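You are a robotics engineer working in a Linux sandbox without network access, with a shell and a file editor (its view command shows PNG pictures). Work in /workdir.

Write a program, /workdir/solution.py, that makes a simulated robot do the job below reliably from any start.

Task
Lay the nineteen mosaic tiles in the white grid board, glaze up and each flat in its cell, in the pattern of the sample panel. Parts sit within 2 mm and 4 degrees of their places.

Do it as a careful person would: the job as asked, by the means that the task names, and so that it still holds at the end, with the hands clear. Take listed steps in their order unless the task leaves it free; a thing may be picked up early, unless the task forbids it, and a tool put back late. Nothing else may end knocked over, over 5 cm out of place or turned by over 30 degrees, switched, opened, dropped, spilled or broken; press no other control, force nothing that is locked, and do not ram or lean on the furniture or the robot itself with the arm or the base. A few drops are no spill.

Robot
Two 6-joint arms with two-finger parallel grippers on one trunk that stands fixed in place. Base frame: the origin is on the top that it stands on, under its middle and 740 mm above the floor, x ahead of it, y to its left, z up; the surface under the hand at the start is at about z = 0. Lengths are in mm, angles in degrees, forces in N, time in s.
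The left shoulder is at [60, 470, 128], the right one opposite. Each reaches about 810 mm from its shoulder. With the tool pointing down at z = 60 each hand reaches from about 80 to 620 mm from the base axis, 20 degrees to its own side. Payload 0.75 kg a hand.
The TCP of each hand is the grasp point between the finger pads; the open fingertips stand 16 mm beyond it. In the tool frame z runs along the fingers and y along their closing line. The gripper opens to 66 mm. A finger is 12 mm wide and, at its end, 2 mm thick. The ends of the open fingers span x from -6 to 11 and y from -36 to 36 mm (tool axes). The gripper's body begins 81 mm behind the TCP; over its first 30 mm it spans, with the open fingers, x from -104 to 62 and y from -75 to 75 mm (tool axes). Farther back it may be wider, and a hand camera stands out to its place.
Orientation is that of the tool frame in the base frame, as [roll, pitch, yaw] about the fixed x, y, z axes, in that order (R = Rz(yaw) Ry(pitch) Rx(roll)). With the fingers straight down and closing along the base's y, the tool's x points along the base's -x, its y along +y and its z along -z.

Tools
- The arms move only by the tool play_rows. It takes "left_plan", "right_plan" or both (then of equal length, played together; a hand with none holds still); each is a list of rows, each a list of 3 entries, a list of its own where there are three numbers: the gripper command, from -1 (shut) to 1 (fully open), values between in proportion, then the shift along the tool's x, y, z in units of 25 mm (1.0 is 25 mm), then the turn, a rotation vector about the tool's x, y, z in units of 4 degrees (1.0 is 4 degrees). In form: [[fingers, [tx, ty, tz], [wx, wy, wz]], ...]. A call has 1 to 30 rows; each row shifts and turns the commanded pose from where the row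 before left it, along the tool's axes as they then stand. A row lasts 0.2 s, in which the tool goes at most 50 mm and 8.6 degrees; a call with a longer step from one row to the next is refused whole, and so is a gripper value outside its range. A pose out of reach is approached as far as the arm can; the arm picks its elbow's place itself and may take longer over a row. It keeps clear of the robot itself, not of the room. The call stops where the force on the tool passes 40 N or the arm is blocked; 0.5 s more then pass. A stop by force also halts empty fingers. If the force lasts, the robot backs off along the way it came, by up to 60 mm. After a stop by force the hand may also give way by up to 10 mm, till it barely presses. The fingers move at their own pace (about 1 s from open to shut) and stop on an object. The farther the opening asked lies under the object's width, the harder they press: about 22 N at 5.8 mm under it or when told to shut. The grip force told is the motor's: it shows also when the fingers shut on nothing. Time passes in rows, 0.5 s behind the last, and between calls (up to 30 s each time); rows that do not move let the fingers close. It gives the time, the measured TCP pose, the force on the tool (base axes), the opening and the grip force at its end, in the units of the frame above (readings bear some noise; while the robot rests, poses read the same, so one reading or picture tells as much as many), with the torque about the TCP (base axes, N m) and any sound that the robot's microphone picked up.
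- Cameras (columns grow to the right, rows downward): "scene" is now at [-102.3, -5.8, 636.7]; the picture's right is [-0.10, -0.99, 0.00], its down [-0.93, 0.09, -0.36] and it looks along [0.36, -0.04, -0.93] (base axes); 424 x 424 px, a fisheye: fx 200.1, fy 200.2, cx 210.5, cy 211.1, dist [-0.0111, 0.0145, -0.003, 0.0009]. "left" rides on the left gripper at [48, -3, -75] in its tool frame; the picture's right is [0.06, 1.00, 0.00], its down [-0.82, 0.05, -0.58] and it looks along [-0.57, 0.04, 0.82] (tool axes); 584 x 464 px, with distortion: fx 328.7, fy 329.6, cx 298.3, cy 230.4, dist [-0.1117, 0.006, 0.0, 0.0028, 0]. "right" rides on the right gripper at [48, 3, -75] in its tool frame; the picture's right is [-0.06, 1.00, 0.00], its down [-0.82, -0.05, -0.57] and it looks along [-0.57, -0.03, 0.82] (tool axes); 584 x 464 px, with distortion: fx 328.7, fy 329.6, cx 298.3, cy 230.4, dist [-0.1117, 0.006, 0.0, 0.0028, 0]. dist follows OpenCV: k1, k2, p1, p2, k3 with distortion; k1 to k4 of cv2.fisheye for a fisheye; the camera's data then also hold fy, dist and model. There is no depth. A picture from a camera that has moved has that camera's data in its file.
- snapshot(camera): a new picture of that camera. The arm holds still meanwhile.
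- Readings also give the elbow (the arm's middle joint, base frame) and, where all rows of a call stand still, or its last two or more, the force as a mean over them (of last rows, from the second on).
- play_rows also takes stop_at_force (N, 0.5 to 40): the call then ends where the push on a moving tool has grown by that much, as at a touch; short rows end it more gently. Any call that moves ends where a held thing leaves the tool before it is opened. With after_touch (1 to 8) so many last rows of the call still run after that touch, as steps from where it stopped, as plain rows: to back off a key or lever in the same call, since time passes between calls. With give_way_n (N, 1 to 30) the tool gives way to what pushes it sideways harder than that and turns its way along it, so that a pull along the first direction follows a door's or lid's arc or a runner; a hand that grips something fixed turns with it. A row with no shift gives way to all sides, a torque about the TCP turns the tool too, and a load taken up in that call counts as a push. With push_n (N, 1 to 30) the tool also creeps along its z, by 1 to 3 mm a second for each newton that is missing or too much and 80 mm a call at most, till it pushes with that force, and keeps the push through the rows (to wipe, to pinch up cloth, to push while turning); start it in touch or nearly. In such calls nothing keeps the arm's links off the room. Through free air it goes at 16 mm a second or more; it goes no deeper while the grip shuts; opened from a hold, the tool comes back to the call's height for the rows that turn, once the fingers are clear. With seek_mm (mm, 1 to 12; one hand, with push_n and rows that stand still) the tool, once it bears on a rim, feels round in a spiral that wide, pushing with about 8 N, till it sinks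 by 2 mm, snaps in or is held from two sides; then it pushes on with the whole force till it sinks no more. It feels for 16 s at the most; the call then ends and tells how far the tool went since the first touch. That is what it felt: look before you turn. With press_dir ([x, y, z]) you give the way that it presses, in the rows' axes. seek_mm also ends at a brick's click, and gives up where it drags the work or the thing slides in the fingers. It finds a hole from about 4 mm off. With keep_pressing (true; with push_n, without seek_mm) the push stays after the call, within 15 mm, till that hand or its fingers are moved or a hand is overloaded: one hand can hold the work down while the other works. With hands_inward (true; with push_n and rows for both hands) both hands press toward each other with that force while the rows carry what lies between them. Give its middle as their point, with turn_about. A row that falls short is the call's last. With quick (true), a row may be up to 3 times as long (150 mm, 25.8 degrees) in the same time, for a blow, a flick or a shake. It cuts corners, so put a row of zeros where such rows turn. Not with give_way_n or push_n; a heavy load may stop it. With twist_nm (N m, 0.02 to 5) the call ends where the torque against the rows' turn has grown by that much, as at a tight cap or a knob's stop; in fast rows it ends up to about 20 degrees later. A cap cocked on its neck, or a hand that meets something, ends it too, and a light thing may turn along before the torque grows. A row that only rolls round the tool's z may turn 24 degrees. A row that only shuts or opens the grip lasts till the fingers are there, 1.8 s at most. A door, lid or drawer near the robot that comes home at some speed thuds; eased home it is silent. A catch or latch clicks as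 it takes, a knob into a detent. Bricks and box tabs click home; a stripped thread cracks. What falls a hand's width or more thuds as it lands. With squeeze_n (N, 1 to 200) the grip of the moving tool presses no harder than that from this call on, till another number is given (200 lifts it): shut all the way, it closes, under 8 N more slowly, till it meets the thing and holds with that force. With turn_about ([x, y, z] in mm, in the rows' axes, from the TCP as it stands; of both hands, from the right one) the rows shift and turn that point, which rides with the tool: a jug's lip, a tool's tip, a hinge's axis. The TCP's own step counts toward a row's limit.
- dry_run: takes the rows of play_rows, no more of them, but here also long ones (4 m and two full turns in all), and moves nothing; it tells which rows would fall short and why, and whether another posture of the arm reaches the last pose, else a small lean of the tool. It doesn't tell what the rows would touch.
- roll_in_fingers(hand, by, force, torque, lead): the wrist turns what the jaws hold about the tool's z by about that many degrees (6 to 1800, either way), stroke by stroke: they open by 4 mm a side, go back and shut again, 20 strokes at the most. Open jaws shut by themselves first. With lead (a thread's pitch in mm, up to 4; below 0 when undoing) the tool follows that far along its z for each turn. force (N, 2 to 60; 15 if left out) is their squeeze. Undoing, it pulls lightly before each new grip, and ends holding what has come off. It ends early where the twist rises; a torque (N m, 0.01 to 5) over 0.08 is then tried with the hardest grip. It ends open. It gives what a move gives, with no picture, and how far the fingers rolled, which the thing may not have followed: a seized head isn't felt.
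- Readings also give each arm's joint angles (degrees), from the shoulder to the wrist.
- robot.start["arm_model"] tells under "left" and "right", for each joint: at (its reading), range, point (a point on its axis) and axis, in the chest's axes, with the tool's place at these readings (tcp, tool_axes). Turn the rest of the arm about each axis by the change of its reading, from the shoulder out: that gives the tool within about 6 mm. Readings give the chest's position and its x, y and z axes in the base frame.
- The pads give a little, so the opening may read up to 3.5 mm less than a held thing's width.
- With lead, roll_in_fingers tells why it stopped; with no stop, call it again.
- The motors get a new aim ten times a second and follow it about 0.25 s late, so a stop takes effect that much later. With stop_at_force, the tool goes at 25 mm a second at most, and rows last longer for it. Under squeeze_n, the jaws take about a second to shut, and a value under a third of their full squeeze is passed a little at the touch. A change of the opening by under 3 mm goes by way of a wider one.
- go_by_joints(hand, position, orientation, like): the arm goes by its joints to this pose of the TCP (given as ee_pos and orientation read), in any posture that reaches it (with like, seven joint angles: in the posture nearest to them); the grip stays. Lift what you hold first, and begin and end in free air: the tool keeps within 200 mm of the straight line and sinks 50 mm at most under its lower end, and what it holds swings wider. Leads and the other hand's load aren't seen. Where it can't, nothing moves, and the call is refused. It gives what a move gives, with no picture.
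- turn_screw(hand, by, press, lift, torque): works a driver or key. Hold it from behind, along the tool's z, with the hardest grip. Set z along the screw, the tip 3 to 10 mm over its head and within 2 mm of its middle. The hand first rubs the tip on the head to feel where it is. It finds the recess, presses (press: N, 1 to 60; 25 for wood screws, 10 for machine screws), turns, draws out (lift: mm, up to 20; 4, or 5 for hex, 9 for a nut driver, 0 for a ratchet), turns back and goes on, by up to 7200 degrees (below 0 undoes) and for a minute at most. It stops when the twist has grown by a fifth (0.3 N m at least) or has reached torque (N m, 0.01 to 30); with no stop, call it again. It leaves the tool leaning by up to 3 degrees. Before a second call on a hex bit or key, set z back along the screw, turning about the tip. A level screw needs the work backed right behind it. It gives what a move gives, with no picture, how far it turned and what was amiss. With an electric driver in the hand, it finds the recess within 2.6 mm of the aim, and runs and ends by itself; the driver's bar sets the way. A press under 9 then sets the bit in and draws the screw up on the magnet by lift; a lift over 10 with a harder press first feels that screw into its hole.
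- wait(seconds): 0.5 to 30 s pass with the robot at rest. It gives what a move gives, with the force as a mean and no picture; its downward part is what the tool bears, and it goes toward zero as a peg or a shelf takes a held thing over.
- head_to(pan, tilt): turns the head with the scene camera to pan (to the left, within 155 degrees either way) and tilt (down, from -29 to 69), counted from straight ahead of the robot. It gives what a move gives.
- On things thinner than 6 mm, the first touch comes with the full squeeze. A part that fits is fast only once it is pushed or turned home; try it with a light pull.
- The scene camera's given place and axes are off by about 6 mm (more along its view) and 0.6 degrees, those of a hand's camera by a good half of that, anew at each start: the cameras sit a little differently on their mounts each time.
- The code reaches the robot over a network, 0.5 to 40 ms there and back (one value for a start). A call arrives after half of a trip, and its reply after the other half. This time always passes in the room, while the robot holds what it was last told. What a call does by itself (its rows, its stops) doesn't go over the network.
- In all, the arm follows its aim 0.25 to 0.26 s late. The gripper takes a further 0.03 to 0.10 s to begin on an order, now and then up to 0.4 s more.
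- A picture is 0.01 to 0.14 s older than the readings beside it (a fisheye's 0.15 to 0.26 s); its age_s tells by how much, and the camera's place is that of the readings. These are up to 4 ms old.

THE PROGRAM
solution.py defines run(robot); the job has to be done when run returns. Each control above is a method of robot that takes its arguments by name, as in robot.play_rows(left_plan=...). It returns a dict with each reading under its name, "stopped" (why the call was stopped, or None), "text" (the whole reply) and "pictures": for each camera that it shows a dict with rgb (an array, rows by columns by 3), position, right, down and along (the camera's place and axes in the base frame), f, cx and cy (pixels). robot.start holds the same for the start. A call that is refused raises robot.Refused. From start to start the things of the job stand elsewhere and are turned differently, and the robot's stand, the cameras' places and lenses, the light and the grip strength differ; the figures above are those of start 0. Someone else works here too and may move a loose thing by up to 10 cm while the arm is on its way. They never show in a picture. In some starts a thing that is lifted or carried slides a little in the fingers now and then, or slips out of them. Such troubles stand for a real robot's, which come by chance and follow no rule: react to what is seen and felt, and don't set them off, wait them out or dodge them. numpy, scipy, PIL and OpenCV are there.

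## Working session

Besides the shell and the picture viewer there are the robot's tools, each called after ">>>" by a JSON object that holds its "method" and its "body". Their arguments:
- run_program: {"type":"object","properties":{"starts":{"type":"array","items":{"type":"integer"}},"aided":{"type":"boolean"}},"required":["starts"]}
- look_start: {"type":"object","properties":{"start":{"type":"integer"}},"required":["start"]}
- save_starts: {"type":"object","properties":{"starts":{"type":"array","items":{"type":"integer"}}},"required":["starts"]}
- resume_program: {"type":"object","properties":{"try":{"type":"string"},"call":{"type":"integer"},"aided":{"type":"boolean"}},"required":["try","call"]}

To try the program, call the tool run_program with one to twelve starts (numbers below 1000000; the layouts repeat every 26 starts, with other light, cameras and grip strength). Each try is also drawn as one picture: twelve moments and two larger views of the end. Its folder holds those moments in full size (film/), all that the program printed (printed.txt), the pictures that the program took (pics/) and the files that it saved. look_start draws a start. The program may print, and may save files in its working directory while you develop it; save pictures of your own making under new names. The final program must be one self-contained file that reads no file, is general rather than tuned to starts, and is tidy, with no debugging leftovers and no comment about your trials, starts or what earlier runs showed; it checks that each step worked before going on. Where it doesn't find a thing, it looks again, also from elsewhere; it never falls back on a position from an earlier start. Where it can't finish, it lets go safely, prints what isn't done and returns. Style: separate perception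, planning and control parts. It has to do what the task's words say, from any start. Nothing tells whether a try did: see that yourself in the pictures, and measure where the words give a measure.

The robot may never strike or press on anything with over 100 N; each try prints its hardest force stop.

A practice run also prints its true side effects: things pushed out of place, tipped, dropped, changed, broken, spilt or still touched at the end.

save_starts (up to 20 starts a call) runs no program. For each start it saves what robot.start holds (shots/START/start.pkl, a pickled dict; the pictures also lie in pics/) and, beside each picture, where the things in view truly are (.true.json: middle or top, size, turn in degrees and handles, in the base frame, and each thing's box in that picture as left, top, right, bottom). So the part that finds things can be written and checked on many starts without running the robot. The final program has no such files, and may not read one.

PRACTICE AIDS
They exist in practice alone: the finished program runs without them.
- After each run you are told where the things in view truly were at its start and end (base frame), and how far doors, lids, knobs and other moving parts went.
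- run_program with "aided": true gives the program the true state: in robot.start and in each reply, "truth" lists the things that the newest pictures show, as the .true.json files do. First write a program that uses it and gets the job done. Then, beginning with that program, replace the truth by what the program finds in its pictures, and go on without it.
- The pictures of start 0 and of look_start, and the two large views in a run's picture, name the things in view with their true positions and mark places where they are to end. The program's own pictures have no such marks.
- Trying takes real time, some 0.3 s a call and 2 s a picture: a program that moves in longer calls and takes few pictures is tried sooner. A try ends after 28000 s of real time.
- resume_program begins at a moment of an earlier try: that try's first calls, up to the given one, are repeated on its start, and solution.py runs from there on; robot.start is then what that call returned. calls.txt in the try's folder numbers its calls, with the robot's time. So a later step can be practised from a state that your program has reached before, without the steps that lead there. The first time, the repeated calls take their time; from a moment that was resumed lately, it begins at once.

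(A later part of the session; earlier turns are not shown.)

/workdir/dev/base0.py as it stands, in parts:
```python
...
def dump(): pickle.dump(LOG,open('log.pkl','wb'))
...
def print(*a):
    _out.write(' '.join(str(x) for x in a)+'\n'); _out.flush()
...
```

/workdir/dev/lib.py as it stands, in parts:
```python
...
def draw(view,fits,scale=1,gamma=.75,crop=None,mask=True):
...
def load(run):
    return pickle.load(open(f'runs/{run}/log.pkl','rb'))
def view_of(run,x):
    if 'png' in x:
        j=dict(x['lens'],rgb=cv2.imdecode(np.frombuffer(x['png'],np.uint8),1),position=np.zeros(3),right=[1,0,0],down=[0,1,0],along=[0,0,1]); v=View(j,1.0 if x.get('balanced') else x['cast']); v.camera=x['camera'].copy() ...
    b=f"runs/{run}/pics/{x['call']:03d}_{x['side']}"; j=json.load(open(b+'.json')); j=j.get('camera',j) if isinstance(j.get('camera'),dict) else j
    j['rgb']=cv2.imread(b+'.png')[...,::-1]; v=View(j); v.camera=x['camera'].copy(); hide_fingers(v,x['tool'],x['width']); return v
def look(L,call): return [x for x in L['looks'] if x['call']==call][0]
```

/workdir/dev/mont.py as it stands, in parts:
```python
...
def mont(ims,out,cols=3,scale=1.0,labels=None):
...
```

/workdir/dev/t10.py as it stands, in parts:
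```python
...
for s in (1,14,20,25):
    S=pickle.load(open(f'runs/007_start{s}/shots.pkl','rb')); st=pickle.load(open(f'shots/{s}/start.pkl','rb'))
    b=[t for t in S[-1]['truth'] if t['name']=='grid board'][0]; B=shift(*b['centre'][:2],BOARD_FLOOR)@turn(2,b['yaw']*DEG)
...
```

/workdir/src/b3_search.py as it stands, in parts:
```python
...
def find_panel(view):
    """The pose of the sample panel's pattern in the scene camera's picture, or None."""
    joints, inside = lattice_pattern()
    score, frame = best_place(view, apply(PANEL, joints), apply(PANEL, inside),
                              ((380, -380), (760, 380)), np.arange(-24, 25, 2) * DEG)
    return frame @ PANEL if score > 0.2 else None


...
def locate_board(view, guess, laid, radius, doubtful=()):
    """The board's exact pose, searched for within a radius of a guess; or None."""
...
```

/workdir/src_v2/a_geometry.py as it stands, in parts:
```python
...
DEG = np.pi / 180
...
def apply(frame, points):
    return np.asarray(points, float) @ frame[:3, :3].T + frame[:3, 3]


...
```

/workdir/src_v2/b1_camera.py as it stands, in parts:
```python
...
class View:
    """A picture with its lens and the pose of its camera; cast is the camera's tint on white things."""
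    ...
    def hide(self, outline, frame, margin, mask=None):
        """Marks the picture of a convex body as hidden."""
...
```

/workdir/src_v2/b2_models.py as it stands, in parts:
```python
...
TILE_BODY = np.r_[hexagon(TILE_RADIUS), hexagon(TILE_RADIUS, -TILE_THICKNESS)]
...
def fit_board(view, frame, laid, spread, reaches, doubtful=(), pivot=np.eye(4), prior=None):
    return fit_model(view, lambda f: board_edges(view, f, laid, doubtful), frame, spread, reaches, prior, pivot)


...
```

```bash
cd /workdir && cat dev/t37.py; cat dev/lib.py; cat dev/logger.py; cat dev/show.py; cat dev/sum.sh; ls runs/ runs/013*; ls shots | tr '\n' ' '
```

```text
__name__='x'; exec(open('dev/t36.py').read())
import re
def planner_of(run):
    L=load(run)
    x=[l for l in open(f'runs/{run}/out.txt') if ' sample ' in l][-1]; p=[float(a) for a in re.findall(r'\[([^\]]*)\]',x)[-1].split()]
    v=View(dict(json.load(open(sorted(glob.glob(f'runs/{run}/pics/*scene.json'))[0])),rgb=cv2.imread(sorted(glob.glob(f'runs/{run}/pics/*scene.png'))[0])[...,::-1])) if 0 else None
    P=Planner(K,shift(*p[:2])@PANEL)
    for l in open(f'runs/{run}/out.txt'):
        if ']   tile ' in l: P.widen(np.array([float(a) for a in re.findall(r'\[([^\]]*)\]',l)[1].split()]))
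    return L,P
ims=[]
for run,side,target in (('013_start13','left',(187,509)),('013_start4','left',(184,511)),('013_start9','right',(627,-205)),('013_start9','left',(602,298)),('013_start2','right',(642,-130)),('013_start0','left',(556,303))):
    L,P=planner_of(run)
    for x in L['looks'][::-1]:
        if np.linalg.norm(x['camera'][:2,3]-target)<400 and x['opening']>60:
            v=view_of(run,x); T=find_tiles(v,lambda f,c:np.linalg.norm(f[:2,3]-target)<25)
            if T: best=T[0]; break
    print(run,side,best.place,round(yaw_of(best.frame)/DEG),round(tilt_of(best.frame)/DEG),'panel',P.panel[:2,3],P.fence.ravel().round(),x['call']); report(P,side,best.frame,n=4)
    im=draw(v,[],1,mask=False); cv2.circle(im,tuple(v.project(best.place).astype(int).tolist()),4,(0,0,255),-1); ims.append(im)
mont(ims,'v/a.png',3,.7,['']*6)
import pickle,sys,glob,os,time
sys.path.insert(0,'dev'); from mont import mont
def trace(*a): pass
for f in sorted(glob.glob('src/[abc]*.py')): exec(compile(open(f).read(),f,'exec'))
np.set_printoptions(suppress=True,linewidth=200,precision=2)
def toolof(r,h): return pose(r[h+'_ee_pos'],Rotation.from_euler('xyz',r[h+'_orientation'],degrees=True).as_matrix())
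def draw(view,fits,scale=1,gamma=.75,crop=None,mask=True):
    im=(255*(view.rgb[...,::-1]/255)**gamma).astype(np.uint8)
    im=cv2.resize(im,None,fx=scale,fy=scale,interpolation=cv2.INTER_CUBIC)
    if mask:
        cs,_=cv2.findContours(cv2.resize(view.hidden,None,fx=scale,fy=scale,interpolation=0),cv2.RETR_LIST,cv2.CHAIN_APPROX_NONE); cv2.drawContours(im,cs,-1,(255,0,255),1)
    for f in fits:
        if f is None or not len(f.edges): continue
        for p,s in zip(view.project(f.edges.inner,f.frame),f.support):
            cv2.circle(im,tuple(np.round(((p+.5)*scale-.5)*16).astype(int).tolist()),20,(0,int(255*s),int(255*(1-s))) ,-1,cv2.LINE_AA,4)
    if crop is not None: im=im[int(crop[1]*scale):int(crop[3]*scale),int(crop[0]*scale):int(crop[2]*scale)]
    return im
import json
def load(run):
    return pickle.load(open(f'runs/{run}/log.pkl','rb'))
def view_of(run,x):
    if 'png' in x:
        j=dict(x['lens'],rgb=cv2.imdecode(np.frombuffer(x['png'],np.uint8),1),position=np.zeros(3),right=[1,0,0],down=[0,1,0],along=[0,0,1]); v=View(j,1.0 if x.get('balanced') else x['cast']); v.camera=x['camera'].copy(); hide_fingers(v,x['tool'],x['width']); return v
    b=f"runs/{run}/pics/{x['call']:03d}_{x['side']}"; j=json.load(open(b+'.json')); j=j.get('camera',j) if isinstance(j.get('camera'),dict) else j
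    j['rgb']=cv2.imread(b+'.png')[...,::-1]; v=View(j); v.camera=x['camera'].copy(); hide_fingers(v,x['tool'],x['width']); return v
def look(L,call): return [x for x in L['looks'] if x['call']==call][0]


import pickle, time, traceback
_out=open('out.txt','w'); _t0=time.time()
np.set_printoptions(suppress=True,linewidth=220,precision=1)
LOG=dict(moves=[],looks=[],truth=[],texts=[]); _calls=[0]; _truth=[None]
def say(*a):
    _out.write(f'[{_calls[0]}] '+' '.join(str(x) for x in a)+'\n'); _out.flush()
def trace(tag,*a):
    if tag=='move':
        s,start,wanted,kind=a
        LOG['moves'].append(dict(call=_calls[0],side=s.side,tag=kind,start=start,wanted=wanted,q=s.q,aim=s.kin.joints(s.aim),heading=s.heading.copy(),trim=s.trim.copy()))
    elif tag=='look':
        s,v=a; j=_job[0]
        LOG['looks'].append(dict(call=_calls[0],side=s.side,camera=v.camera.copy(),tool=s.tool,reading=s.reading,width=s.width,opening=s.opening,cast=s.cast,balanced=True,truth=_truth[0],board=j.board,laid=dict(j.laid),notes=[],lens=dict(f=v.focal[0],fy=v.focal[1],cx=v.centre[0],cy=v.centre[1],dist=v.distortion),png=cv2.imencode('.png',np.clip(v.rgb+.5,0,255).astype(np.uint8))[1].tobytes()))
    elif tag=='reply':
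        t=a[0]['text']
        if a[0]['stopped'] or 'short' in t or 'sound' in t or 'heard' in t: say('TEXT',' | '.join(l for l in t.split('\n') if not l.startswith(('left_','right_','chest','head','t:')))[:400])
    elif tag=='tile':
        t=a[0]; best=''
        if _truth[0]:
            T=[x for x in _truth[0] if x['name']=='mosaic tile']
            if T:
                x=min(T,key=lambda x:np.linalg.norm(t.place-x['centre'])); best=f"err {(t.frame@shift(z=-5.25))[:3,3]-x['centre']} true tilt {x['tilt']}"
        say('  tile',t.colour,t.place,round(tilt_of(t.frame)/DEG),'d',round(t.distance),best)
    elif tag=='held':
        s,h=a; p=apply(inverse(h),FINGERTIP)
        LOG['looks'][-1]['held']=h
        say('  held tips',p,'pitch',round(np.arctan2(h[0,2],-h[2,2])/DEG,1),'roll',round(h[1,2]/DEG,1),'yaw',round(wrap(np.arctan2(h[1,1],h[1,0]),60*DEG)/DEG,1),'w',s.width)
    elif tag=='seating':
        cell,colour,off,j=a; tr=''
        LOG['looks'][-1]['seating']=(cell,colour,off,j.board.copy())
        if _truth[0]:
            T=[x for x in _truth[0] if x['name']=='mosaic tile']; p=(j.board@seat(cell))[:3,3]
            if T:
                x=min(T,key=lambda x:np.linalg.norm(p-x['centre'])); tr=f"true {x['centre']} tilt {x['tilt']}"
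        say('SEATING',cell,colour,None if off is None else f'{off[:3,3]} {rotation_vector(off)/DEG}',tr)
    elif tag=='end':
        say('END',len(a[0].laid),round(time.time()-_t0),'s real',round(time.process_time()),'s cpu')
    else:
        if LOG['looks']: LOG['looks'][-1]['notes'].append((tag,[x if not isinstance(x,Exception) else str(x) for x in a]))
        say(('' if tag.isupper() else '  ')+tag,*a)
class _Robot:
    def __init__(s,r): s._r=r
    def __getattr__(s,k):
        f=getattr(s._r,k)
        if k in('start','Refused'): return f
        def g(**kw):
            r=f(**kw); _calls[0]+=1
            if k=='snapshot': _truth[0]=r.get('truth')
            return r
        return g
_job=[None]; _init=Job.__init__
def _ji(self,r): _job[0]=self; _init(self,r)
Job.__init__=_ji
_run=run
def run(robot):
    try: _run(_Robot(robot))
    except Exception: say('CRASH',traceback.format_exc()); raise
    finally: pickle.dump(LOG,open('log.pkl','wb'))
exec(open('dev/lib.py').read())
# show.py scale cols run:call ...
sc=float(sys.argv[1]); cols=int(sys.argv[2]); ims=[]; labs=[]; C={}
for a in sys.argv[3:]:
    if ':' in a: run,a=a.split(':')
    if run not in C: C[run]=load(run)
    x=min(C[run]['looks'],key=lambda x:abs(x['call']-int(a))); ims.append(draw(view_of(run,x),[],1,mask=False)); labs.append(f"{run[4:]}:{x['call']}")
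mont(ims,'v/a.png',cols,sc,labs)
#!/bin/bash
# setbacks per try
for d in runs/$1_start*; do echo "== ${d#runs/} $(grep -E '^\[[0-9]+\] END' $d/out.txt) nudges $(grep -c NUDGED $d/out.txt) relays $(grep -c 'cell None' $d/out.txt) searches $(grep -c searched $d/out.txt)"
grep -E '^\[[0-9]+\] (SETBACK|REFUSED|CRASH)' $d/out.txt | sed -E 's/^\[([0-9]+)\] (SETBACK )?/\1 /' | awk '{c=$1; $1=""; k=substr($0,1,90); if(!(k in a)) o[n++]=k; a[k]=a[k]" "c} END{for(i=0;i<n;i++) print "   " o[i] ":" a[o[i]]}'; done
runs/:
002_start1
004_start0
005_start0
005_start1
005_start10
006_start1
007_start1
007_start14
007_start20
007_start25
008_start1
008_start20
009_start1
010_start1
011_start1
011_start20
011_start3
011_start7
012_start1
012_start3
012_start7
013_start0
013_start11
013_start12
013_start13
013_start2
013_start20
013_start4
013_start5
013_start6
013_start7
013_start8
013_start9
014_start4
015_start4

runs/013_start0:
calls.txt
film
film.png
log.pkl
out.txt
pics
printed.txt
solution.py

runs/013_start11:
calls.txt
film
film.png
log.pkl
out.txt
pics
printed.txt
solution.py

runs/013_start12:
calls.txt
film
film.png
log.pkl
out.txt
pics
printed.txt
solution.py

runs/013_start13:
calls.txt
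film
film.png
log.pkl
out.txt
pics
printed.txt
solution.py

runs/013_start2:
calls.txt
film
film.png
log.pkl
out.txt
pics
printed.txt
solution.py

runs/013_start20:
calls.txt
film
film.png
log.pkl
out.txt
pics
printed.txt
solution.py

runs/013_start4:
calls.txt
film
film.png
log.pkl
out.txt
pics
printed.txt
solution.py

runs/013_start5:
calls.txt
film
film.png
log.pkl
out.txt
pics
printed.txt
solution.py

runs/013_start6:
calls.txt
film
film.png
log.pkl
out.txt
pics
printed.txt
solution.py

runs/013_start7:
calls.txt
film
film.png
log.pkl
out.txt
pics
printed.txt
solution.py

runs/013_start8:
calls.txt
film
film.png
log.pkl
out.txt
pics
printed.txt
solution.py

runs/013_start9:
calls.txt
film
film.png
log.pkl
out.txt
pics
printed.txt
solution.py
0 1 10 11 12 13 14 15 16 17 18 19 2 20 21 22 23 24 25 3 4 5 6 7 8 9 
```

```bash
cd /workdir && cat dev/t36.py; rm -f v/a.png; python3 dev/t37.py; ls shots/0 shots/0/pics; python3 -c "
import json,glob
f=glob.glob('shots/0/**/*scene.true.json',recursive=True)[0]; print(open(f).read()[:1500])"
```

```text
exec(open('dev/lib.py').read())
K={'left':Kinematics((60,470,128)),'right':Kinematics((60,-470,128))}
def terms(P,kin,tool):
    q=kin.joints(tool); hand=apply(tool,HAND_POINTS); points=np.r_[hand,apply(tool,FINGER_POINTS)]; elbow,foot=kin.elbow(q)[:2],np.r_[kin.shoulder[:2],18]
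    lw=np.minimum(q-kin.LOW,kin.HIGH-q)/DEG
    T=dict(table=hand[:,2].min()-32,foot=(np.linalg.norm(apply(tool,BASE_BERTH[:,:3])-foot,axis=1)-BASE_BERTH[:,3]).min(),fence=np.min([points[:,:2]-P.fence[0],P.fence[1]-points[:,:2]]),elbow=np.min([elbow-P.fence[0],P.fence[1]-elbow])-40,panel=box_distance(apply(inverse(P.panel),points),PANEL_BOX).min(),posts=(box_distance(apply(inverse(tool),P.posts[:,:3]),HAND_BOX)-P.posts[:,3]).min())
    for j in range(6): T[f'j{j+1}']=lw[j]
    return T
def report(P,side,frame,pitches=range(-50,51,10),n=8):
    R=[]
    for flat in range(6):
        for p in pitches:
            tool=frame@grip(flat,p*DEG); TT=[terms(P,K[side],t) for t in (tool,tool@shift(z=-LOOK_BACK),lifted(tool))]
            bad={f'{k}{"gBL"[i]}':round(v) for i,T in enumerate(TT) for k,v in T.items() if v<3}
            R.append((-sum(min(v,0) for v in bad.values()),flat,p,round(yaw_of(tool)/DEG),bad))
    for r in sorted(R,key=lambda r:r[0])[:n]: print('  ',r[1:])
if __name__=='__main__':
  for run,side,target in (('013_start13','left',(187,509)),('013_start4','left',(184,511)),('013_start9','right',(627,-205)),('013_start9','left',(602,298)),('013_start2','right',(642,-130))):
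    L=load(run); sv=[l for l in open(f'runs/{run}/out.txt') if 'sample' in l][0]
    pic=pickle.load(open(f"shots/{run.split('start')[1]}/start.pkl",'rb'))['pictures']['scene']; panel=find_panel(View(pic))
    P=Planner(K,panel); best=None
    for x in L['looks'][::-1]:
        if np.linalg.norm(x['camera'][:2,3]-target)<400 and x['opening']>60:
            v=view_of(run,x); T=find_tiles(v,lambda f,c:np.linalg.norm(f[:2,3]-target)<25)
            if T: best=T[0]; break
    P.widen(best.place); print(run,side,best.place,round(yaw_of(best.frame)/DEG),round(tilt_of(best.frame)/DEG),'panel',panel[:3,3],round(np.arctan2(panel[1,0],panel[0,0])/DEG+90),x['call']); report(P,side,best.frame,n=5)
013_start13 left [187.59 508.73  10.51] -29 0 panel [596.  85.] [-300. -605.  745.  708.] 900
   (2, 20, 1, {'footg': -1})
   (2, 30, 1, {'tableg': -2})
   (2, 10, 1, {'footg': -9})
   (3, 20, 61, {'footg': -19, 'postsg': 0, 'fenceB': 1, 'postsL': 0})
013_start4 left [183.96 510.59   6.12] 9 0 panel [572. 100.] [-300. -605.  667.  708.] 860
   (2, 20, 39, {'footg': -8})
   (2, 30, 39, {'tableg': -7, 'footg': -1, 'fenceB': 3})
   (2, 10, 39, {'footg': -16})
   (1, 20, -21, {'footg': -19, 'postsg': 3, 'postsL': 3})
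013_start9 right [ 627.01 -204.84   15.71] -10 23 panel [584. 100.] [-300. -605.  739.  714.] 876
   (2, -50, 17, {})
   (2, -40, 17, {})
   (5, 40, -163, {'j6g': -9, 'j6B': -9, 'j6L': -8})
   (5, 50, -163, {'tableg': -1, 'j6g': -9, 'j6B': -9, 'j6L': -8})
013_start9 left [601.44 298.52  10.46] 15 1 panel [584. 100.] [-300. -605.  739.  714.] 864
   (3, 30, 105, {'tableg': -1})
   (3, 20, 105, {'panelg': -4, 'postsg': -5, 'panelL': -4, 'postsL': 3})
   (0, -40, -75, {'tableg': -14})
   (0, -30, -75, {'postsg': -14, 'postsL': -6})
013_start2 right [ 641.19 -128.66    4.97] 23 0 panel [614. 103.] [-300. -836.  755.  711.] 1055
   (5, 30, -127, {'tableg': -6})
   (2, -30, 53, {'tableg': -1, 'panelg': -8, 'postsg': -9, 'postsL': 3})
   (2, -40, 53, {'tableg': -19})
   (5, 40, -127, {'tableg': -31})
013_start0 left [552.58 302.85   9.01] -8 1 panel [590.  91.] [-300. -605.  739.  668.] 229
   (1, -30, -38, {'tableg': 1})
   (3, 20, 82, {})
   (4, 20, 142, {})
   (4, 10, 142, {'panelg': 2, 'postsg': -1})
shots/0:
pics
start.pkl

shots/0/pics:
000_left.json
000_left.png
000_left.true.json
000_right.json
000_right.png
000_right.true.json
000_scene.json
000_scene.png
000_scene.true.json
{"time_s": 0.0, "things": [{"name": "grid board", "centre": [363.0, 96.0, 10.0], "size": [300.0, 280.0, 21.0], "yaw": -90.0, "tilt": 0, "foot_top_z": [0.0, 21.0], "box": [134, 133, 216, 200]}, {"name": "mosaic tile", "centre": [450.0, -285.0, 20.0], "size": [51.0, 59.0, 10.0], "yaw": 26.0, "tilt": 0, "foot_top_z": [15.0, 26.0], "box": [257, 131, 270, 143]}, {"name": "mosaic tile", "centre": [274.0, 511.0, 20.0], "size": [51.0, 59.0, 10.0], "yaw": -168.0, "tilt": 0, "foot_top_z": [15.0, 26.0], "box": [73, 189, 85, 202]}, {"name": "mosaic tile", "centre": [556.0, 303.0, 5.0], "size": [51.0, 59.0, 10.0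], "yaw": -69.0, "tilt": 0, "foot_top_z": [0.0, 11.0], "box": [124, 132, 136, 142]}, {"name": "mosaic tile", "centre": [554.0, -252.0, 20.0], "size": [51.0, 59.0, 10.0], "yaw": -143.0, "tilt": 0, "foot_top_z": [15.0, 26.0], "box": [243, 116, 257, 126]}, {"name": "mosaic tile", "centre": [336.0, 413.0, 20.0], "size": [51.0, 59.0, 10.0], "yaw": 125.0, "tilt": 0, "foot_top_z": [15.0, 26.0], "box": [93, 173, 107, 186]}, {"name": "mosaic tile", "centre": [372.0, 287.0, 20.0], "size": [51.0, 59.0, 10.0], "yaw": -94.0, "tilt": 0, "foot_top_z": [15.0, 26.0], "box": [120, 160, 134, 173]}, {"name": "mosaic tile", "centre": [290.0, -226.0, 20.0], "size": [51.0, 59.0, 10.0], "yaw": -149.0, "tilt": 0, "foot_top_z": [15.0, 26.0], "box": [252, 162, 266, 176]}, {"name": "mosaic tile", "centre": [419.0, -381.0, 14.0], "size": [51.0, 59.0, 10.0], "yaw": -134.0, "tilt": 18, "foot_top_z": [-3.0, 31.0]
```

View /workdir/v/a.png

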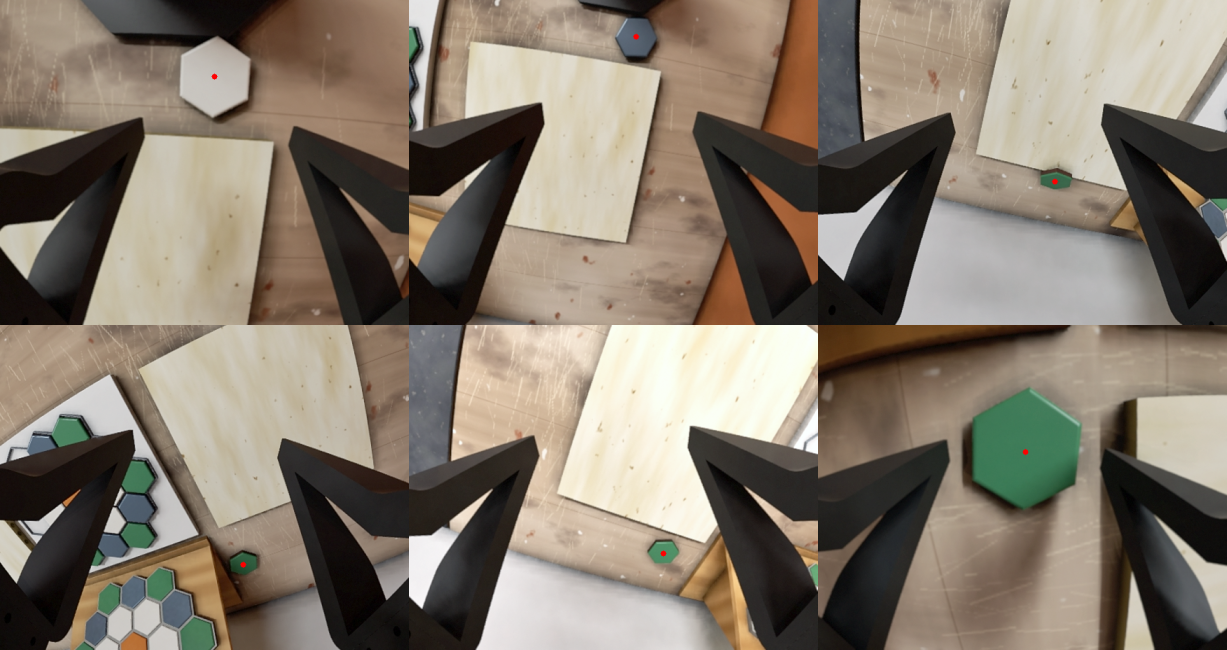

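```bash
cd /workdir && dev/sum.sh 013; grep -n -B14 -A3 "can't be laid the way" runs/013_start7/out.txt | cut -c1-170 | grep -v "board fit\|  tile \|opening" | head -90
```

```text
== 013_start0 [1299] END 19 2122 s real 395 s cpu nudges 6 relays 1 searches 4
    the fingers don't get down beside a tile: 714 729 747 763 970 988 1006 1024 1039 1055 1071
    no clear way for the left arm: 859
    no clear way for the right arm: 949
    lay: a tile doesn't come to rest over its place: 1149
== 013_start11 [879] END 19 1535 s real 217 s cpu nudges 3 relays 0 searches 1
    lay: a tile doesn't come to rest over its place: 420 554
== 013_start12 [854] END 19 1541 s real 198 s cpu nudges 4 relays 3 searches 1
    a tile can't be made out from close by: 340
    a tile is no longer where it was: 628
== 013_start13 [902] END 18 1598 s real 210 s cpu nudges 2 relays 1 searches 3
    lay: the left arm was stopped: stopped in row 25 (left hand): the held thing left the too: 202
    the left arm was stopped: stopped in row 25 (left hand): the held thing left the tool; th: 202
    lay: a tile doesn't come to rest over its place: 258 769
    lay: a tile can't be laid the way it is held: 351 352
    lay: the right arm was stopped: stopped in row 8 (right hand): the held thing left the to: 698
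    the right arm was stopped: stopped in row 8 (right hand): the held thing left the tool; t: 698
    no tile can be brought to an open cell: 876 896 900
== 013_start2 [1057] END 18 2028 s real 358 s cpu nudges 1 relays 1 searches 7
    lay: the board can't be made out from the hand: 334 343 357 584 598 608
    the board can't be made out from the hand: 357 608
    lay: the board is no longer where it was: 854
    no clear way for the right arm: 904 916 916
    a tile is no longer where it was: 910 916
    no tile can be brought to an open cell: 1006 1045 1053 1055
== 013_start20 [1010] END 19 1671 s real 181 s cpu nudges 4 relays 1 searches 2
    lay: a tile doesn't come to rest over its place: 206 688
    a tile doesn't lie flat in its cell: 353
    the fingers don't get down beside a tile: 364 580 923
    lay: a tile can't be laid the way it is held: 561 562 563
    a tile can't be laid the way it is held: 563
    the left arm was stopped: stopped in row 3 (left hand): the force on the tool passed its : 760
    no tile can be brought to an open cell: 894
== 013_start4 [862] END 18 1414 s real 168 s cpu nudges 2 relays 2 searches 3
    a tile is no longer where it was: 58
    lay: the left arm was stopped: stopped in row 9 (left hand): the held thing left the tool: 221
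    the left arm was stopped: stopped in row 9 (left hand): the held thing left the tool; the: 221
    lay: a tile doesn't come to rest over its place: 647
    no tile can be brought to an open cell: 852 858 860
== 013_start5 [958] END 19 1581 s real 187 s cpu nudges 3 relays 1 searches 1
    lay: a tile doesn't come to rest over its place: 427 640 889
    lay: the board is no longer where it was: 569
== 013_start6 [838] END 19 1451 s real 171 s cpu nudges 1 relays 1 searches 2
    a tile can't be made out from close by: 81
    a tile is no longer where it was: 120 712
    the fingers don't get down beside a tile: 180
    a tile doesn't lie flat in its cell: 682
== 013_start7 [976] END 19 1617 s real 210 s cpu nudges 1 relays 2 searches 1
    lay: a tile can't be laid the way it is held: 183 184 185 790 791 792 809 810 811 829 830 831
    a tile can't be laid the way it is held: 185 792 811 831
    lay: the left arm was stopped: stopped in row 7 (left hand): the held thing left the tool: 285
    the left arm was stopped: stopped in row 7 (left hand): the held thing left the tool; the: 285
    lay: a tile doesn't come to rest over its place: 387
    lay: the right arm was stopped: stopped in row 13 (right hand): the held thing left the t: 645
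    the right arm was stopped: stopped in row 13 (right hand): the held thing left the tool; : 645
== 013_start8 [827] END 19 1499 s real 196 s cpu nudges 3 relays 2 searches 3
    a tile can't be made out from close by: 159
    a tile is no longer where it was: 605
    no tile can be brought to an open cell: 731
== 013_start9 [878] END 17 1575 s real 191 s cpu nudges 4 relays 4 searches 4
    a tile can't be made out from close by: 56
    the fingers don't get down beside a tile: 162
    a tile is no longer where it was: 211
    lay: the left arm was stopped: stopped in row 16 (left hand): the held thing left the too: 625
    the left arm was stopped: stopped in row 16 (left hand): the held thing left the tool; th: 625
    no tile can be brought to an open cell: 842 862 876
191-[165]   board [333.5  99.2  15.7] 88.3 0.26
193-[167]   board [333.6  98.5  14.8] 88.42 0.02
194-[167]   apparent blue 0.75 42 [0.2 0.3] -0.5
195-[167]   apparent blue 0.88 42 [0.4 0.3] -0.1
196-[167] SEATING 17 blue [ 0.2  0.2 -0.3] [ 0.   0.  -0.3] true [388.0, 178.0, 21.0] tilt 0
197-[167] MOVE 3 right green [ 469.2 -154.1   13.3] tilt 0 pitch 20 cell 11 cost 3.9
199-[171]   aim 0.7 0.7 [0. 0. 0. 0. 0. 0.] 0
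200-[173]   near [ 0.4  0.4 11.4] 0.2 [ 463.  -153.2   20.4]
201-[180]   settled 6 1.22 [-0.5  0.2 -0.6  1.8  1.2  0.4]
203-[183]   held fit 0.99 32
204-[183]   held tips [ 0.2 -0.5 -6.7] pitch 16.9 roll -0.1 yaw -0.2 w 50.0
205:[183] SETBACK lay: a tile can't be laid the way it is held
206-[184]   held fit 0.99 32
207-[184]   held tips [ 0.2 -0.5 -6.8] pitch 16.7 roll -0.1 yaw -0.3 w 50.0
208:[184] SETBACK lay: a tile can't be laid the way it is held
209-[185]   held fit 0.99 32
210-[185]   held tips [ 0.2 -0.5 -6.8] pitch 16.6 roll -0.1 yaw -0.2 w 50.0
211:[185] SETBACK lay: a tile can't be laid the way it is held
212:[185] SETBACK a tile can't be laid the way it is held
213-[188]   settled 1 0.76 [-1.9  0.1 -0.1  1.3  1.1  0.1]
215-[191] MOVE 3 left green [589.5 322.7   6. ] tilt 1 pitch 20 cell 11 cost 4.0
--
826-[777]   apparent blue 0.88 42 [ 0.5 -0.5] 0.4
827-[777]   apparent blue 0.82 42 [ 0.2 -0.3] 0.0
828-[777] SEATING 1 blue [ 0.5 -0.5 -0.4] [0.  0.  0.2] true [239.0, 45.0, 21.0] tilt 0
829-[777] MOVE 17 left blue [186.9 507.7   9.8] tilt 0 pitch 20 cell 3 cost 13.7
831-[781]   aim 13.0 13.0 [0.7 0.4 0.  0.  0.2 1. ] 2
832-[783]   near [-2.6 -0.3 11.2] 0.2 [187.4 508.    9.3]
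834-[785]   settled 1 0.62 [ 0.1 -0.6  0.9 -0.3  0.1  0.3]
835-[787]   settled 1 0.57 [ 0.3 -0.4 -0.3 -0.3  1.   0.4]
837-[788] OFFSET 3.0 [2.8 1.2]
838-[790]   held fit 0.93 31
839-[790]   held tips [-0.1 -0.6 -2.6] pitch 53.3 roll 0.3 yaw 0.2 w 49.8
840:[790] SETBACK lay: a tile can't be laid the way it is held
841-[791]   held fit 0.98 32
842-[791]   held tips [-0.2 -0.5 -3.6] pitch 56.3 roll 0.2 yaw 0.2 w 49.8
843:[791] SETBACK lay: a tile can't be laid the way it is held
844-[792]   held fit 0.98 32
845-[792]   held tips [-0.3 -0.5 -3.7] pitch 56.6 roll 0.1 yaw 0.2 w 49.8
846:[792] SETBACK lay: a tile can't be laid the way it is held
847:[792] SETBACK a tile can't be laid the way it is held
848-[795]   settled 1 0.46 [-0.6  1.  -0.4  0.3  0.1 -0.1]
850-[798] MOVE 17 left blue [187.4 508.    9.3] tilt 0 pitch 20 cell 3 cost 19.7
852-[800]   aim 16.7 16.7 [0.4 0.3 0.  0.  0.2 1. ] 2
853-[802]   near [-1.3 -1.6 11.5] 0.3 [188.9 508.    9.2]
855-[804]   settled 1 0.54 [-0.2  0.5  0.8 -0.3 -0.3  0.5]
856-[806]   settled 1 0.73 [ 1.2 -0.2 -0.3  0.1  0.  -0. ]
858-[809]   held fit 0.95 32
859-[809]   held tips [-1.2 -1.  -4.2] pitch 47.5 roll -0.1 yaw -0.3 w 50.1
860:[809] SETBACK lay: a tile can't be laid the way it is held
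861-[809] OFFSET 3.6 [ 2.8 -2.2]
862-[810]   held fit 0.96 32
863-[810]   held tips [-1.1 -0.9 -4.6] pitch 49.4 roll -0.1 yaw -0.3 w 50.1
864:[810] SETBACK lay: a tile can't be laid the way it is held
865-[811]   held fit 0.97 32
866-[811]   held tips [-1.1 -0.9 -4.7] pitch 49.7 roll -0.1 yaw -0.3 w 50.1
867:[811] SETBACK lay: a tile can't be laid the way it is held
868:[811] SETBACK a tile can't be laid the way it is held
869-[814]   settled 1 0.71 [-0.1  0.9  1.1  0.4 -0.5  0.1]
871-[817] MOVE 17 left blue [188.9 508.    9.2] tilt 0 pitch 20 cell 3 cost 25.4
873-[819]   aim 20.6 20.6 [0.3 0.3 0.  0.  0.2 1. ] 2
874-[821]   near [ 0.5 -1.4 11.4] 0.4 [188.9 509.8   9.5]
876-[824]   settled 2 0.88 [-0.3  0.8  1.2  0.2 -0.7 -0.1]
877-[826]   settled 1 0.24 [-0.2 -0.  -0.2  0.3  0.4 -0.1]
879-[829]   held fit 0.95 32
880-[829]   held tips [-0.5 -0.4 -4.9] pitch 42.0 roll -1.6 yaw 0.2 w 49.9
881:[829] SETBACK lay: a tile can't be laid the way it is held
882-[829] OFFSET 3.0 [-0.8 -2.9]
883-[830]   held fit 0.95 32
884-[830]   held tips [-0.4 -0.5 -5.1] pitch 43.1 roll -1.1 yaw 0.1 w 49.9
885:[830] SETBACK lay: a tile can't be laid the way it is held
886-[831]   held fit 0.95 32
887-[831]   held tips [-0.4 -0.4 -5.3] pitch 44.4 roll -1.3 yaw 0.2 w 49.9
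888:[831] SETBACK lay: a tile can't be laid the way it is held
889:[831] SETBACK a tile can't be laid the way it is held
890-[834]   settled 1 0.62 [-1.5  0.3  0.3  0.2 -0.4  0.1]
892-[837] MOVE 17 left blue [188.9 509.8   9.5] tilt 0 pitch 20 cell 3 cost 31.3
```

```bash
cd /workdir && rm -f v/a.png; python3 dev/show.py 0.7 3 013_start7:781 783 790 013_start2:334 584 854; grep -n -E "^\[(8[3-9][0-9]|9[01][0-9])\]" runs/013_start7/out.txt | grep -v "board fit\|  tile \|opening" | cut -c1-150 | head -40;  grep -E "^\[(55[0-9]|56[0-3])\]" runs/013_start20/out.txt | cut -c1-150;  grep -E "^\[(34[0-9]|35[0-3])\]" runs/013_start13/out.txt | cut -c1-150
```

```text
883:[830]   held fit 0.95 32
884:[830]   held tips [-0.4 -0.5 -5.1] pitch 43.1 roll -1.1 yaw 0.1 w 49.9
885:[830] SETBACK lay: a tile can't be laid the way it is held
886:[831]   held fit 0.95 32
887:[831]   held tips [-0.4 -0.4 -5.3] pitch 44.4 roll -1.3 yaw 0.2 w 49.9
888:[831] SETBACK lay: a tile can't be laid the way it is held
889:[831] SETBACK a tile can't be laid the way it is held
890:[834]   settled 1 0.62 [-1.5  0.3  0.3  0.2 -0.4  0.1]
892:[837] MOVE 17 left blue [188.9 509.8   9.5] tilt 0 pitch 20 cell 3 cost 31.3
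894:[839]   aim 24.3 24.3 [0.2 0.3 0.  0.  0.3 1. ] 2
895:[841]   near [-1.1 -2.1 12.2] 0.3 [190.6 510.2   9.4]
897:[844]   settled 2 0.8 [ 0.1  0.8  1.  -0.1 -0.4  0.1]
898:[846]   settled 1 0.78 [-0.8  0.9 -0.5 -0.1  0.1 -0.1]
900:[849]   held fit 0.95 32
901:[849]   held tips [ 0.5  0.1 -7.2] pitch 19.7 roll 0.4 yaw -0.2 w 49.9
902:[852]   held fit 0.98 32
903:[852]   held tips [ 0.4 -0.  -6.8] pitch 19.6 roll 0.2 yaw -0.2 w 49.9
905:[852]   board [332.8  97.3  16.1] 88.19 0.58
906:[852]   lay 0 [ 1.8  2.2 32.7  0.7  0.   0.6]
907:[859]   settled 6 2.26 [-0.6 -0.1 -2.3 -1.   0.8 -0.2]
908:[860]   held kept 0.92 [-0.   0.1  0. ]
909:[860]   held tips [ 0.4 -0.  -6.8] pitch 19.6 roll 0.2 yaw -0.2 w 49.9
911:[860]   board [332.9  97.4  16.3] 88.26 0.44
912:[860]   lay 1 [ 0.3 -0.   2.5  0.8 -0.7  0.1]
913:[866]   settled 6 1.55 [-0.7  0.3  0.2 -1.3  1.9 -0. ]
914:[867]   held kept 0.87 [-0.   0.1  0.1]
915:[867]   held tips [ 0.4 -0.  -6.8] pitch 19.6 roll 0.2 yaw -0.2 w 49.9
917:[867]   board [333.   97.8  16.2] 88.21 0.39
918:[867]   lay 2 [ 0.7 -0.6 -0.2  1.4 -1.8  0.1]
919:[867] RELEASE [ 0.7 -0.6 -0.2  1.4 -1.8  0.1]
922:[872]   board [332.2  97.1  16.4] 88.21 0.2
924:[874]   board [332.1  97.   16.4] 88.13 0.34
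925:[874]   apparent blue 0.79 42 [-0.2 -0.2] -0.1
926:[874]   apparent blue 0.87 42 [-0.1 -0.2] -0.2
927:[874] SEATING 3 blue [-0.1 -0.2  0. ] [ 0.   0.  -0.1] true [382.0, 11.0, 21.0] tilt 0
928:[874] MOVE 18 right green [ 463.  -153.2   20.4] tilt 0 pitch 0 cell 0 cost 3.0
930:[878]   aim 0.0 0.0 [0. 0. 0. 0. 0. 0.] 2
931:[880]   near [-0.9  1.8 14.9] 0.4 [ 466.  -153.9   21.1]
933:[883]   settled 2 1.0 [ 1.  -0.  -1.3  0.5  0.6 -0.1]
934:[887]   settled 3 0.53 [ 0.6  0.4 -0.3 -0.5  0.8 -0.1]
[550]   board fit 0.84 235 rival -0.26 offset 1.5
[550]   board [256.6 118.   15.1] 173.87 0.46
[550]   apparent white 0.94 42 [ 0.4 -0.2] 0.3
[550]   apparent white 0.86 42 [ 0.9 -0.5] 0.6
[550] SEATING 4 white [ 0.3 -0.2 -0.9] [0.  0.  0.5] true [307.0, 110.0, 21.0] tilt 0
[550] MOVE 11 right green [ 279.2 -285.    23.9] tilt 0 pitch 20 cell 0 cost 4.6
[554]   tile green [ 278.2 -285.3   25.2] 0 d 162 err [ 5.2  0.7 -0.1] true tilt 0
[554]   aim 0.7 0.6 [0. 0. 0. 0. 0. 0.] 1
[556]   near [-0.8  0.5 13.8] 0.1 [ 278.6 -285.4   25. ]
[558]   settled 1 0.99 [-0.6 -0.6 -0.6  1.4  1.1 -0.5]
[559]   opening 0 49.9
[559] OFFSET 3.6 [ 3.6 -0.6]
[561]   held fit 0.99 32
[561]   held tips [ 0.3 -0.2 -6.7] pitch 19.1 roll -1.9 yaw 0.6 w 49.9
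[561] SETBACK lay: a tile can't be laid the way it is held
[562]   held fit 0.99 32
[562]   held tips [ 0.3 -0.2 -6.7] pitch 19.1 roll -2.0 yaw 0.6 w 49.9
[562] SETBACK lay: a tile can't be laid the way it is held
[563]   held fit 0.99 32
[563]   held tips [ 0.3 -0.2 -6.7] pitch 19.1 roll -2.0 yaw 0.6 w 49.9
[563] SETBACK lay: a tile can't be laid the way it is held
[563] SETBACK a tile can't be laid the way it is held
[341]   near [-0.8  0.8 12.9] 27.7 [507.1 566.4  20.1]
[348]   settled 6 1.63 [-0.   0.1 -1.6  0.8 -0.  -0.3]
[349]   opening 0 49.9
[349] OFFSET 3.0 [ 3. -0.]
[351]   held fit 0.79 33
[351]   held tips [-1.5 -2.2 -4.6] pitch 37.6 roll 3.9 yaw 0.8 w 49.9
[351] SETBACK lay: a tile can't be laid the way it is held
[352]   held fit 0.78 33
[352]   held tips [-1.4 -2.  -4.4] pitch 36.1 roll 3.0 yaw 1.1 w 49.9
[352] SETBACK lay: a tile can't be laid the way it is held
[353]   held fit 0.8 33
[353]   held tips [-1.3 -1.9 -4.3] pitch 35.5 roll 2.8 yaw 1.2 w 49.9
```

View /workdir/v/a.png

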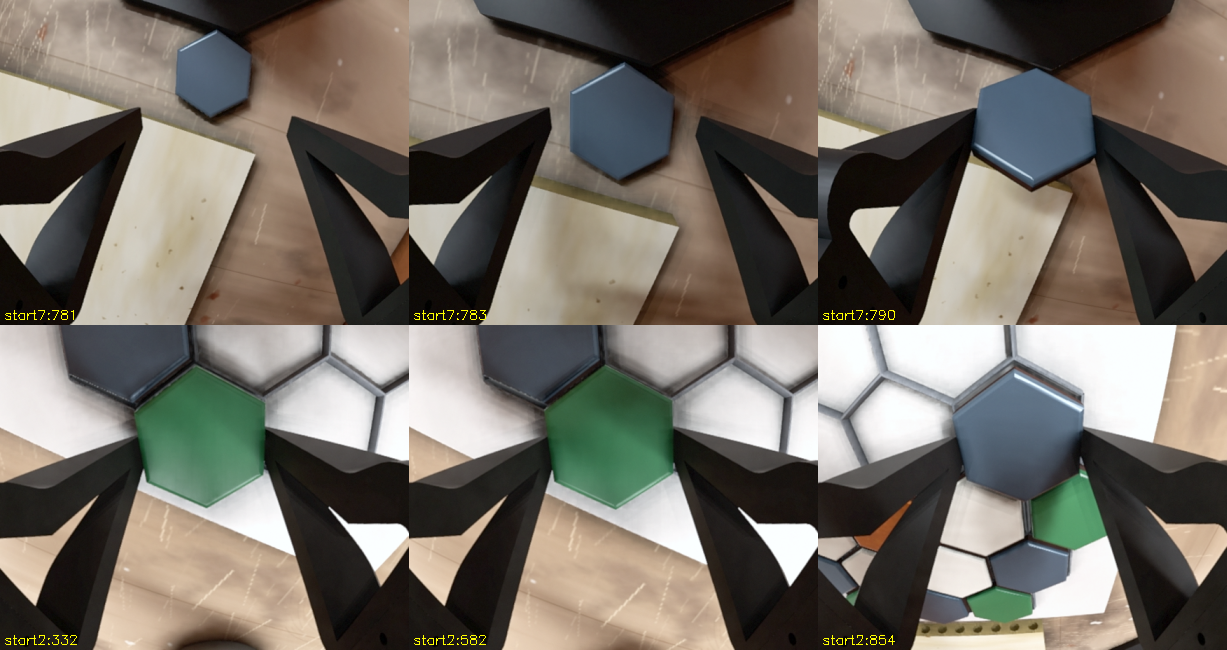

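```bash
cd /workdir && grep -E "^\[(32[0-9]|33[0-9]|34[0-9]|35[0-9])\]" runs/013_start2/out.txt | cut -c1-150; grep -E "^\[(84[5-9]|85[0-6])\]" runs/013_start2/out.txt | cut -c1-150; python3 - <<'E'
import pickle
s=pickle.load(open('shots/0/start.pkl','rb')); print(s['arm_model']['left']['range'])
E
cat > dev/t38.py <<'E'
exec(open('dev/lib.py').read())
def trace(*a):
    if a[0]=='board fit': print(a)
run='013_start2'; L=load(run); ims=[]
for c in (332,582):
    x=look(L,c); v=view_of(run,x); v.hide(TILE_BODY,x['tool']@x['held'],4)
    locate_board(v,x['board'],x['laid'],10)
    f=fit_board(v,x['board'],x['laid'],[3]*3+[.02]*3,(10,6,4,3)); print(f.score,len(f.edges),x['laid'])
    ims.append(draw(v,[f],1.3))
mont(ims,'v/a.png',2,1,['']*2)
E
rm -f v/a.png; python3 dev/t38.py
```

```text
[321]   held fit 0.99 32
[321]   held tips [-0.   0.3 -7.1] pitch 9.9 roll 0.4 yaw -0.2 w 50.2
[324]   held fit 0.99 31
[324]   held tips [-0.3  0.3 -6.8] pitch 11.2 roll 0.3 yaw -0.5 w 50.2
[324]   board fit 0.8 47 rival -0.17 offset 5.2
[324]   board [319.4 108.2  16.1] 179.19 0.36
[324]   lay 0 [-3.9 -0.6 33.6 -0.9  0.3  0.8]
[331]   settled 6 0.66 [ 0.3  0.3  0.7 -0.1 -0.4  0. ]
[332]   held kept 0.96 [-0.  0.  0.]
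[332]   held tips [-0.3  0.3 -6.8] pitch 11.2 roll 0.3 yaw -0.5 w 50.2
[332]   board fit 0.77 34 rival -0.19 offset 0.6
[334]   board again [322. 115.  16.] 177.19150079228723
[334]   board fit 0.77 34 rival -0.19 offset 0.6
[334] SETBACK lay: the board can't be made out from the hand
[336]   held fit 0.96 31
[336]   held tips [-0.3  0.3 -6.8] pitch 11.3 roll 0.2 yaw -0.5 w 50.2
[338]   held fit 0.96 31
[338]   held tips [-0.2  0.3 -7. ] pitch 11.0 roll -0.1 yaw -0.6 w 50.2
[338]   board fit 0.78 41 rival -0.13 offset 0.2
[338]   board [319.5 108.   16.3] 179.08 0.39
[338]   lay 0 [-1.3 -0.6 31.9 -0.4 -0.5  0.2]
[340]   settled 1 0.8 [ 0.2  0.4  0.8 -0.   0.  -0.2]
[341]   held kept 0.97 [-0. -0.  0.]
[341]   held tips [-0.2  0.3 -7. ] pitch 11.0 roll -0.1 yaw -0.6 w 50.2
[341]   board fit 0.77 34 rival -0.25 offset 0.5
[343]   board again [325. 115.  16.] 177.07531770794782
[343]   board fit 0.77 34 rival -0.25 offset 0.5
[343] SETBACK lay: the board can't be made out from the hand
[343] OFFSET 3.0 [ 3. -0.]
[345]   held fit 0.95 31
[345]   held tips [-0.2  0.4 -6.9] pitch 11.2 roll 0.0 yaw -0.5 w 50.2
[347]   held fit 0.97 31
[347]   held tips [-0.3  0.3 -6.8] pitch 11.2 roll 0.2 yaw -0.4 w 50.2
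[347]   board fit 0.77 46 rival -0.12 offset 0.4
[347]   board [319.4 108.2  15.8] 179.18 0.39
[347]   lay 0 [-1.4  1.1 33.6  0.3  0.1  0.1]
[354]   settled 6 2.4 [ 0.4 -0.1 -2.4 -0.   0.4 -0.1]
[355]   held kept 0.96 [-0.  0.  0.]
[355]   held tips [-0.3  0.3 -6.8] pitch 11.2 roll 0.2 yaw -0.4 w 50.2
[355]   board fit 0.75 37 rival -0.15 offset 1.3
[357]   board again [325. 115.  16.] 177.17533724521928
[357]   board fit 0.75 37 rival -0.15 offset 1.3
[357] SETBACK lay: the board can't be made out from the hand
[357] SETBACK the board can't be made out from the hand
[846]   settled 4 0.97 [ 0.6  0.3 -1.   0.2  0.  -0. ]
[847]   opening 0 49.9
[849]   held fit 0.99 32
[849]   held tips [-0.4  0.5 -5.7] pitch -0.6 roll 0.4 yaw -0.1 w 49.9
[851]   held fit 0.97 31
[851]   held tips [-0.3  0.4 -5.8] pitch -0.1 roll 1.3 yaw -0.0 w 49.9
[851]   board fit 0.82 141 rival -0.26 offset 2.3
[851]   board [318.1 107.4  16. ] 179.37 0.18
[851]   lay 0 [ 0.2 -1.5 29.8 -0.  -1.4  0.2]
[853]   settled 1 0.74 [ 0.2 -0.1 -0.7  0.1 -0.5  0.1]
[854]   held kept 0.62 [ 0.  -0.1 -0. ]
[854]   held fit 0.87 32
[854]   held tips [-0.6 -0.2 -5.4] pitch 9.6 roll 7.4 yaw -0.2 w 49.9
[854]   board fit 0.81 128 rival -0.3 offset 0.3
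[854]   board [317.8 107.2  16.6] 179.28 0.38
[854]   lay 1 [-1.  -0.7  0.3  9.5 -5.4 -0.5]
[854] SETBACK lay: the board is no longer where it was
[856]   held fit 0.95 31
[856]   held tips [-0.4  0.4 -5.6] pitch 0.2 roll 1.6 yaw 0.2 w 49.9
[[-175.0, 175.0], [-104.0, 70.0], [0.0, 0.0], [2.0, 178.0], [-175.0, 175.0], [-105.0, 126.0], [-175.0, 175.0]]
('board fit', 0.78, 34, 'rival', np.float64(-0.2), 'offset', np.float64(0.6))
0.7755555282559246 34 {16: 'green', 12: 'blue', 7: 'green', 17: 'blue', 13: 'white', 8: 'white', 3: 'blue'}
('board fit', 0.79, 37, 'rival', np.float64(-0.16), 'offset', np.float64(0.7))
0.7949041010348757 37 {16: 'green', 12: 'blue', 7: 'green', 17: 'blue', 13: 'white', 8: 'white', 3: 'blue'}
```

View /workdir/v/a.png

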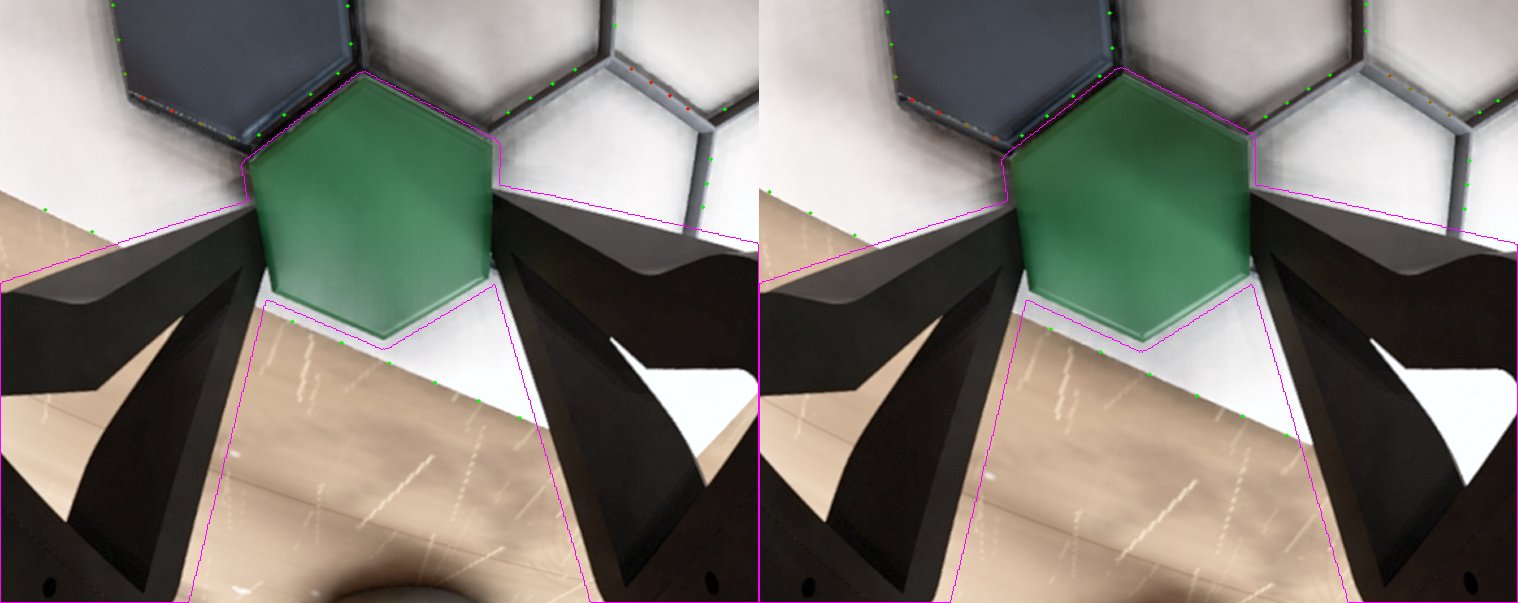

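```bash
cd /workdir && cat > dev/t39.py <<'E'
exec(open('dev/lib.py').read())
T={}
for s in range(26):
    things=[]
    for f in glob.glob(f'shots/{s}/pics/*.true.json'):
        for t in json.load(open(f))['things']:
            if not any(o['name']==t['name'] and np.linalg.norm(np.subtract(o['centre'],t['centre']))<3 for o in things): things.append(t)
    T[s]=things
    pic=pickle.load(open(f"shots/{s}/start.pkl",'rb'))['pictures']['scene']; panel=find_panel(View(pic))
    print(s,len([t for t in things if 'tile' in t['name']]),[(t['name'],t['centre'],t['size'],t['yaw']) for t in things if 'tile' not in t['name'] and 'board' not in t['name']][:3], None if panel is None else (panel[:2,3],round(np.arctan2(panel[1,0],panel[0,0])/DEG+90)))
    T[s]=(things,panel)
pickle.dump(T,open('dev/layouts.pkl','wb'))
im=np.full((800,1400,3),255,np.uint8)
px=lambda p:(int(700-p[1]),int(780-p[0]))
for s,(things,panel) in T.items():
    for t in things:
        if 'tile' in t['name']: cv2.circle(im,px(t['centre']),4,(0,0,255) if t['tilt']>5 else (0,160,0) if t['centre'][2]>12 else (255,0,0),-1)
    if panel is not None: cv2.line(im,px(apply(panel,(-158,-160,0))),px(apply(panel,(158,-160,0))),(120,120,120),1)
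for y in(470,-470): cv2.circle(im,px((60,y)),100,(0,0,0),1); cv2.circle(im,px((60,y)),600,(200,200,200),1)
cv2.imwrite('v/a.png',im)
E
rm -f v/a.png; python3 dev/t39.py
```

```text
0 15 [] None
1 15 [] (array([554.,  91.]), 0)
2 15 [] (array([608., 160.]), -4)
3 15 [] (array([545., 118.]), 2)
4 15 [] (array([575., 100.]), -4)
5 15 [] (array([593.,  40.]), 0)
6 15 [] (array([431.,  13.]), 0)
7 15 [] (array([608., 109.]), 0)
8 15 [] (array([602.,  46.]), -2)
9 15 [] (array([416., 115.]), -2)
10 15 [] (array([602., 151.]), -2)
11 15 [] (array([623.,  -8.]), -2)
12 15 [] (array([587., 109.]), 2)
13 15 [] (array([689., 121.]), 4)
14 15 [] (array([602., 106.]), 0)
15 15 [] (array([596., 109.]), 2)
16 15 [] (array([593., 103.]), 4)
17 14 [('firing batt', [366.0, -218.0, 8.0], [270.0, 355.0, 15.0], -90.0)] None
18 15 [] (array([605.,  73.]), 4)
19 15 [] None
20 15 [] (array([656., 139.]), -10)
21 15 [] (array([599., -14.]), 0)
22 15 [] (array([596.,  19.]), -2)
23 15 [] (array([596.,  55.]), -4)
24 15 [] (array([ 389., -104.]), -4)
25 15 [] (array([611., 109.]), 10)
```

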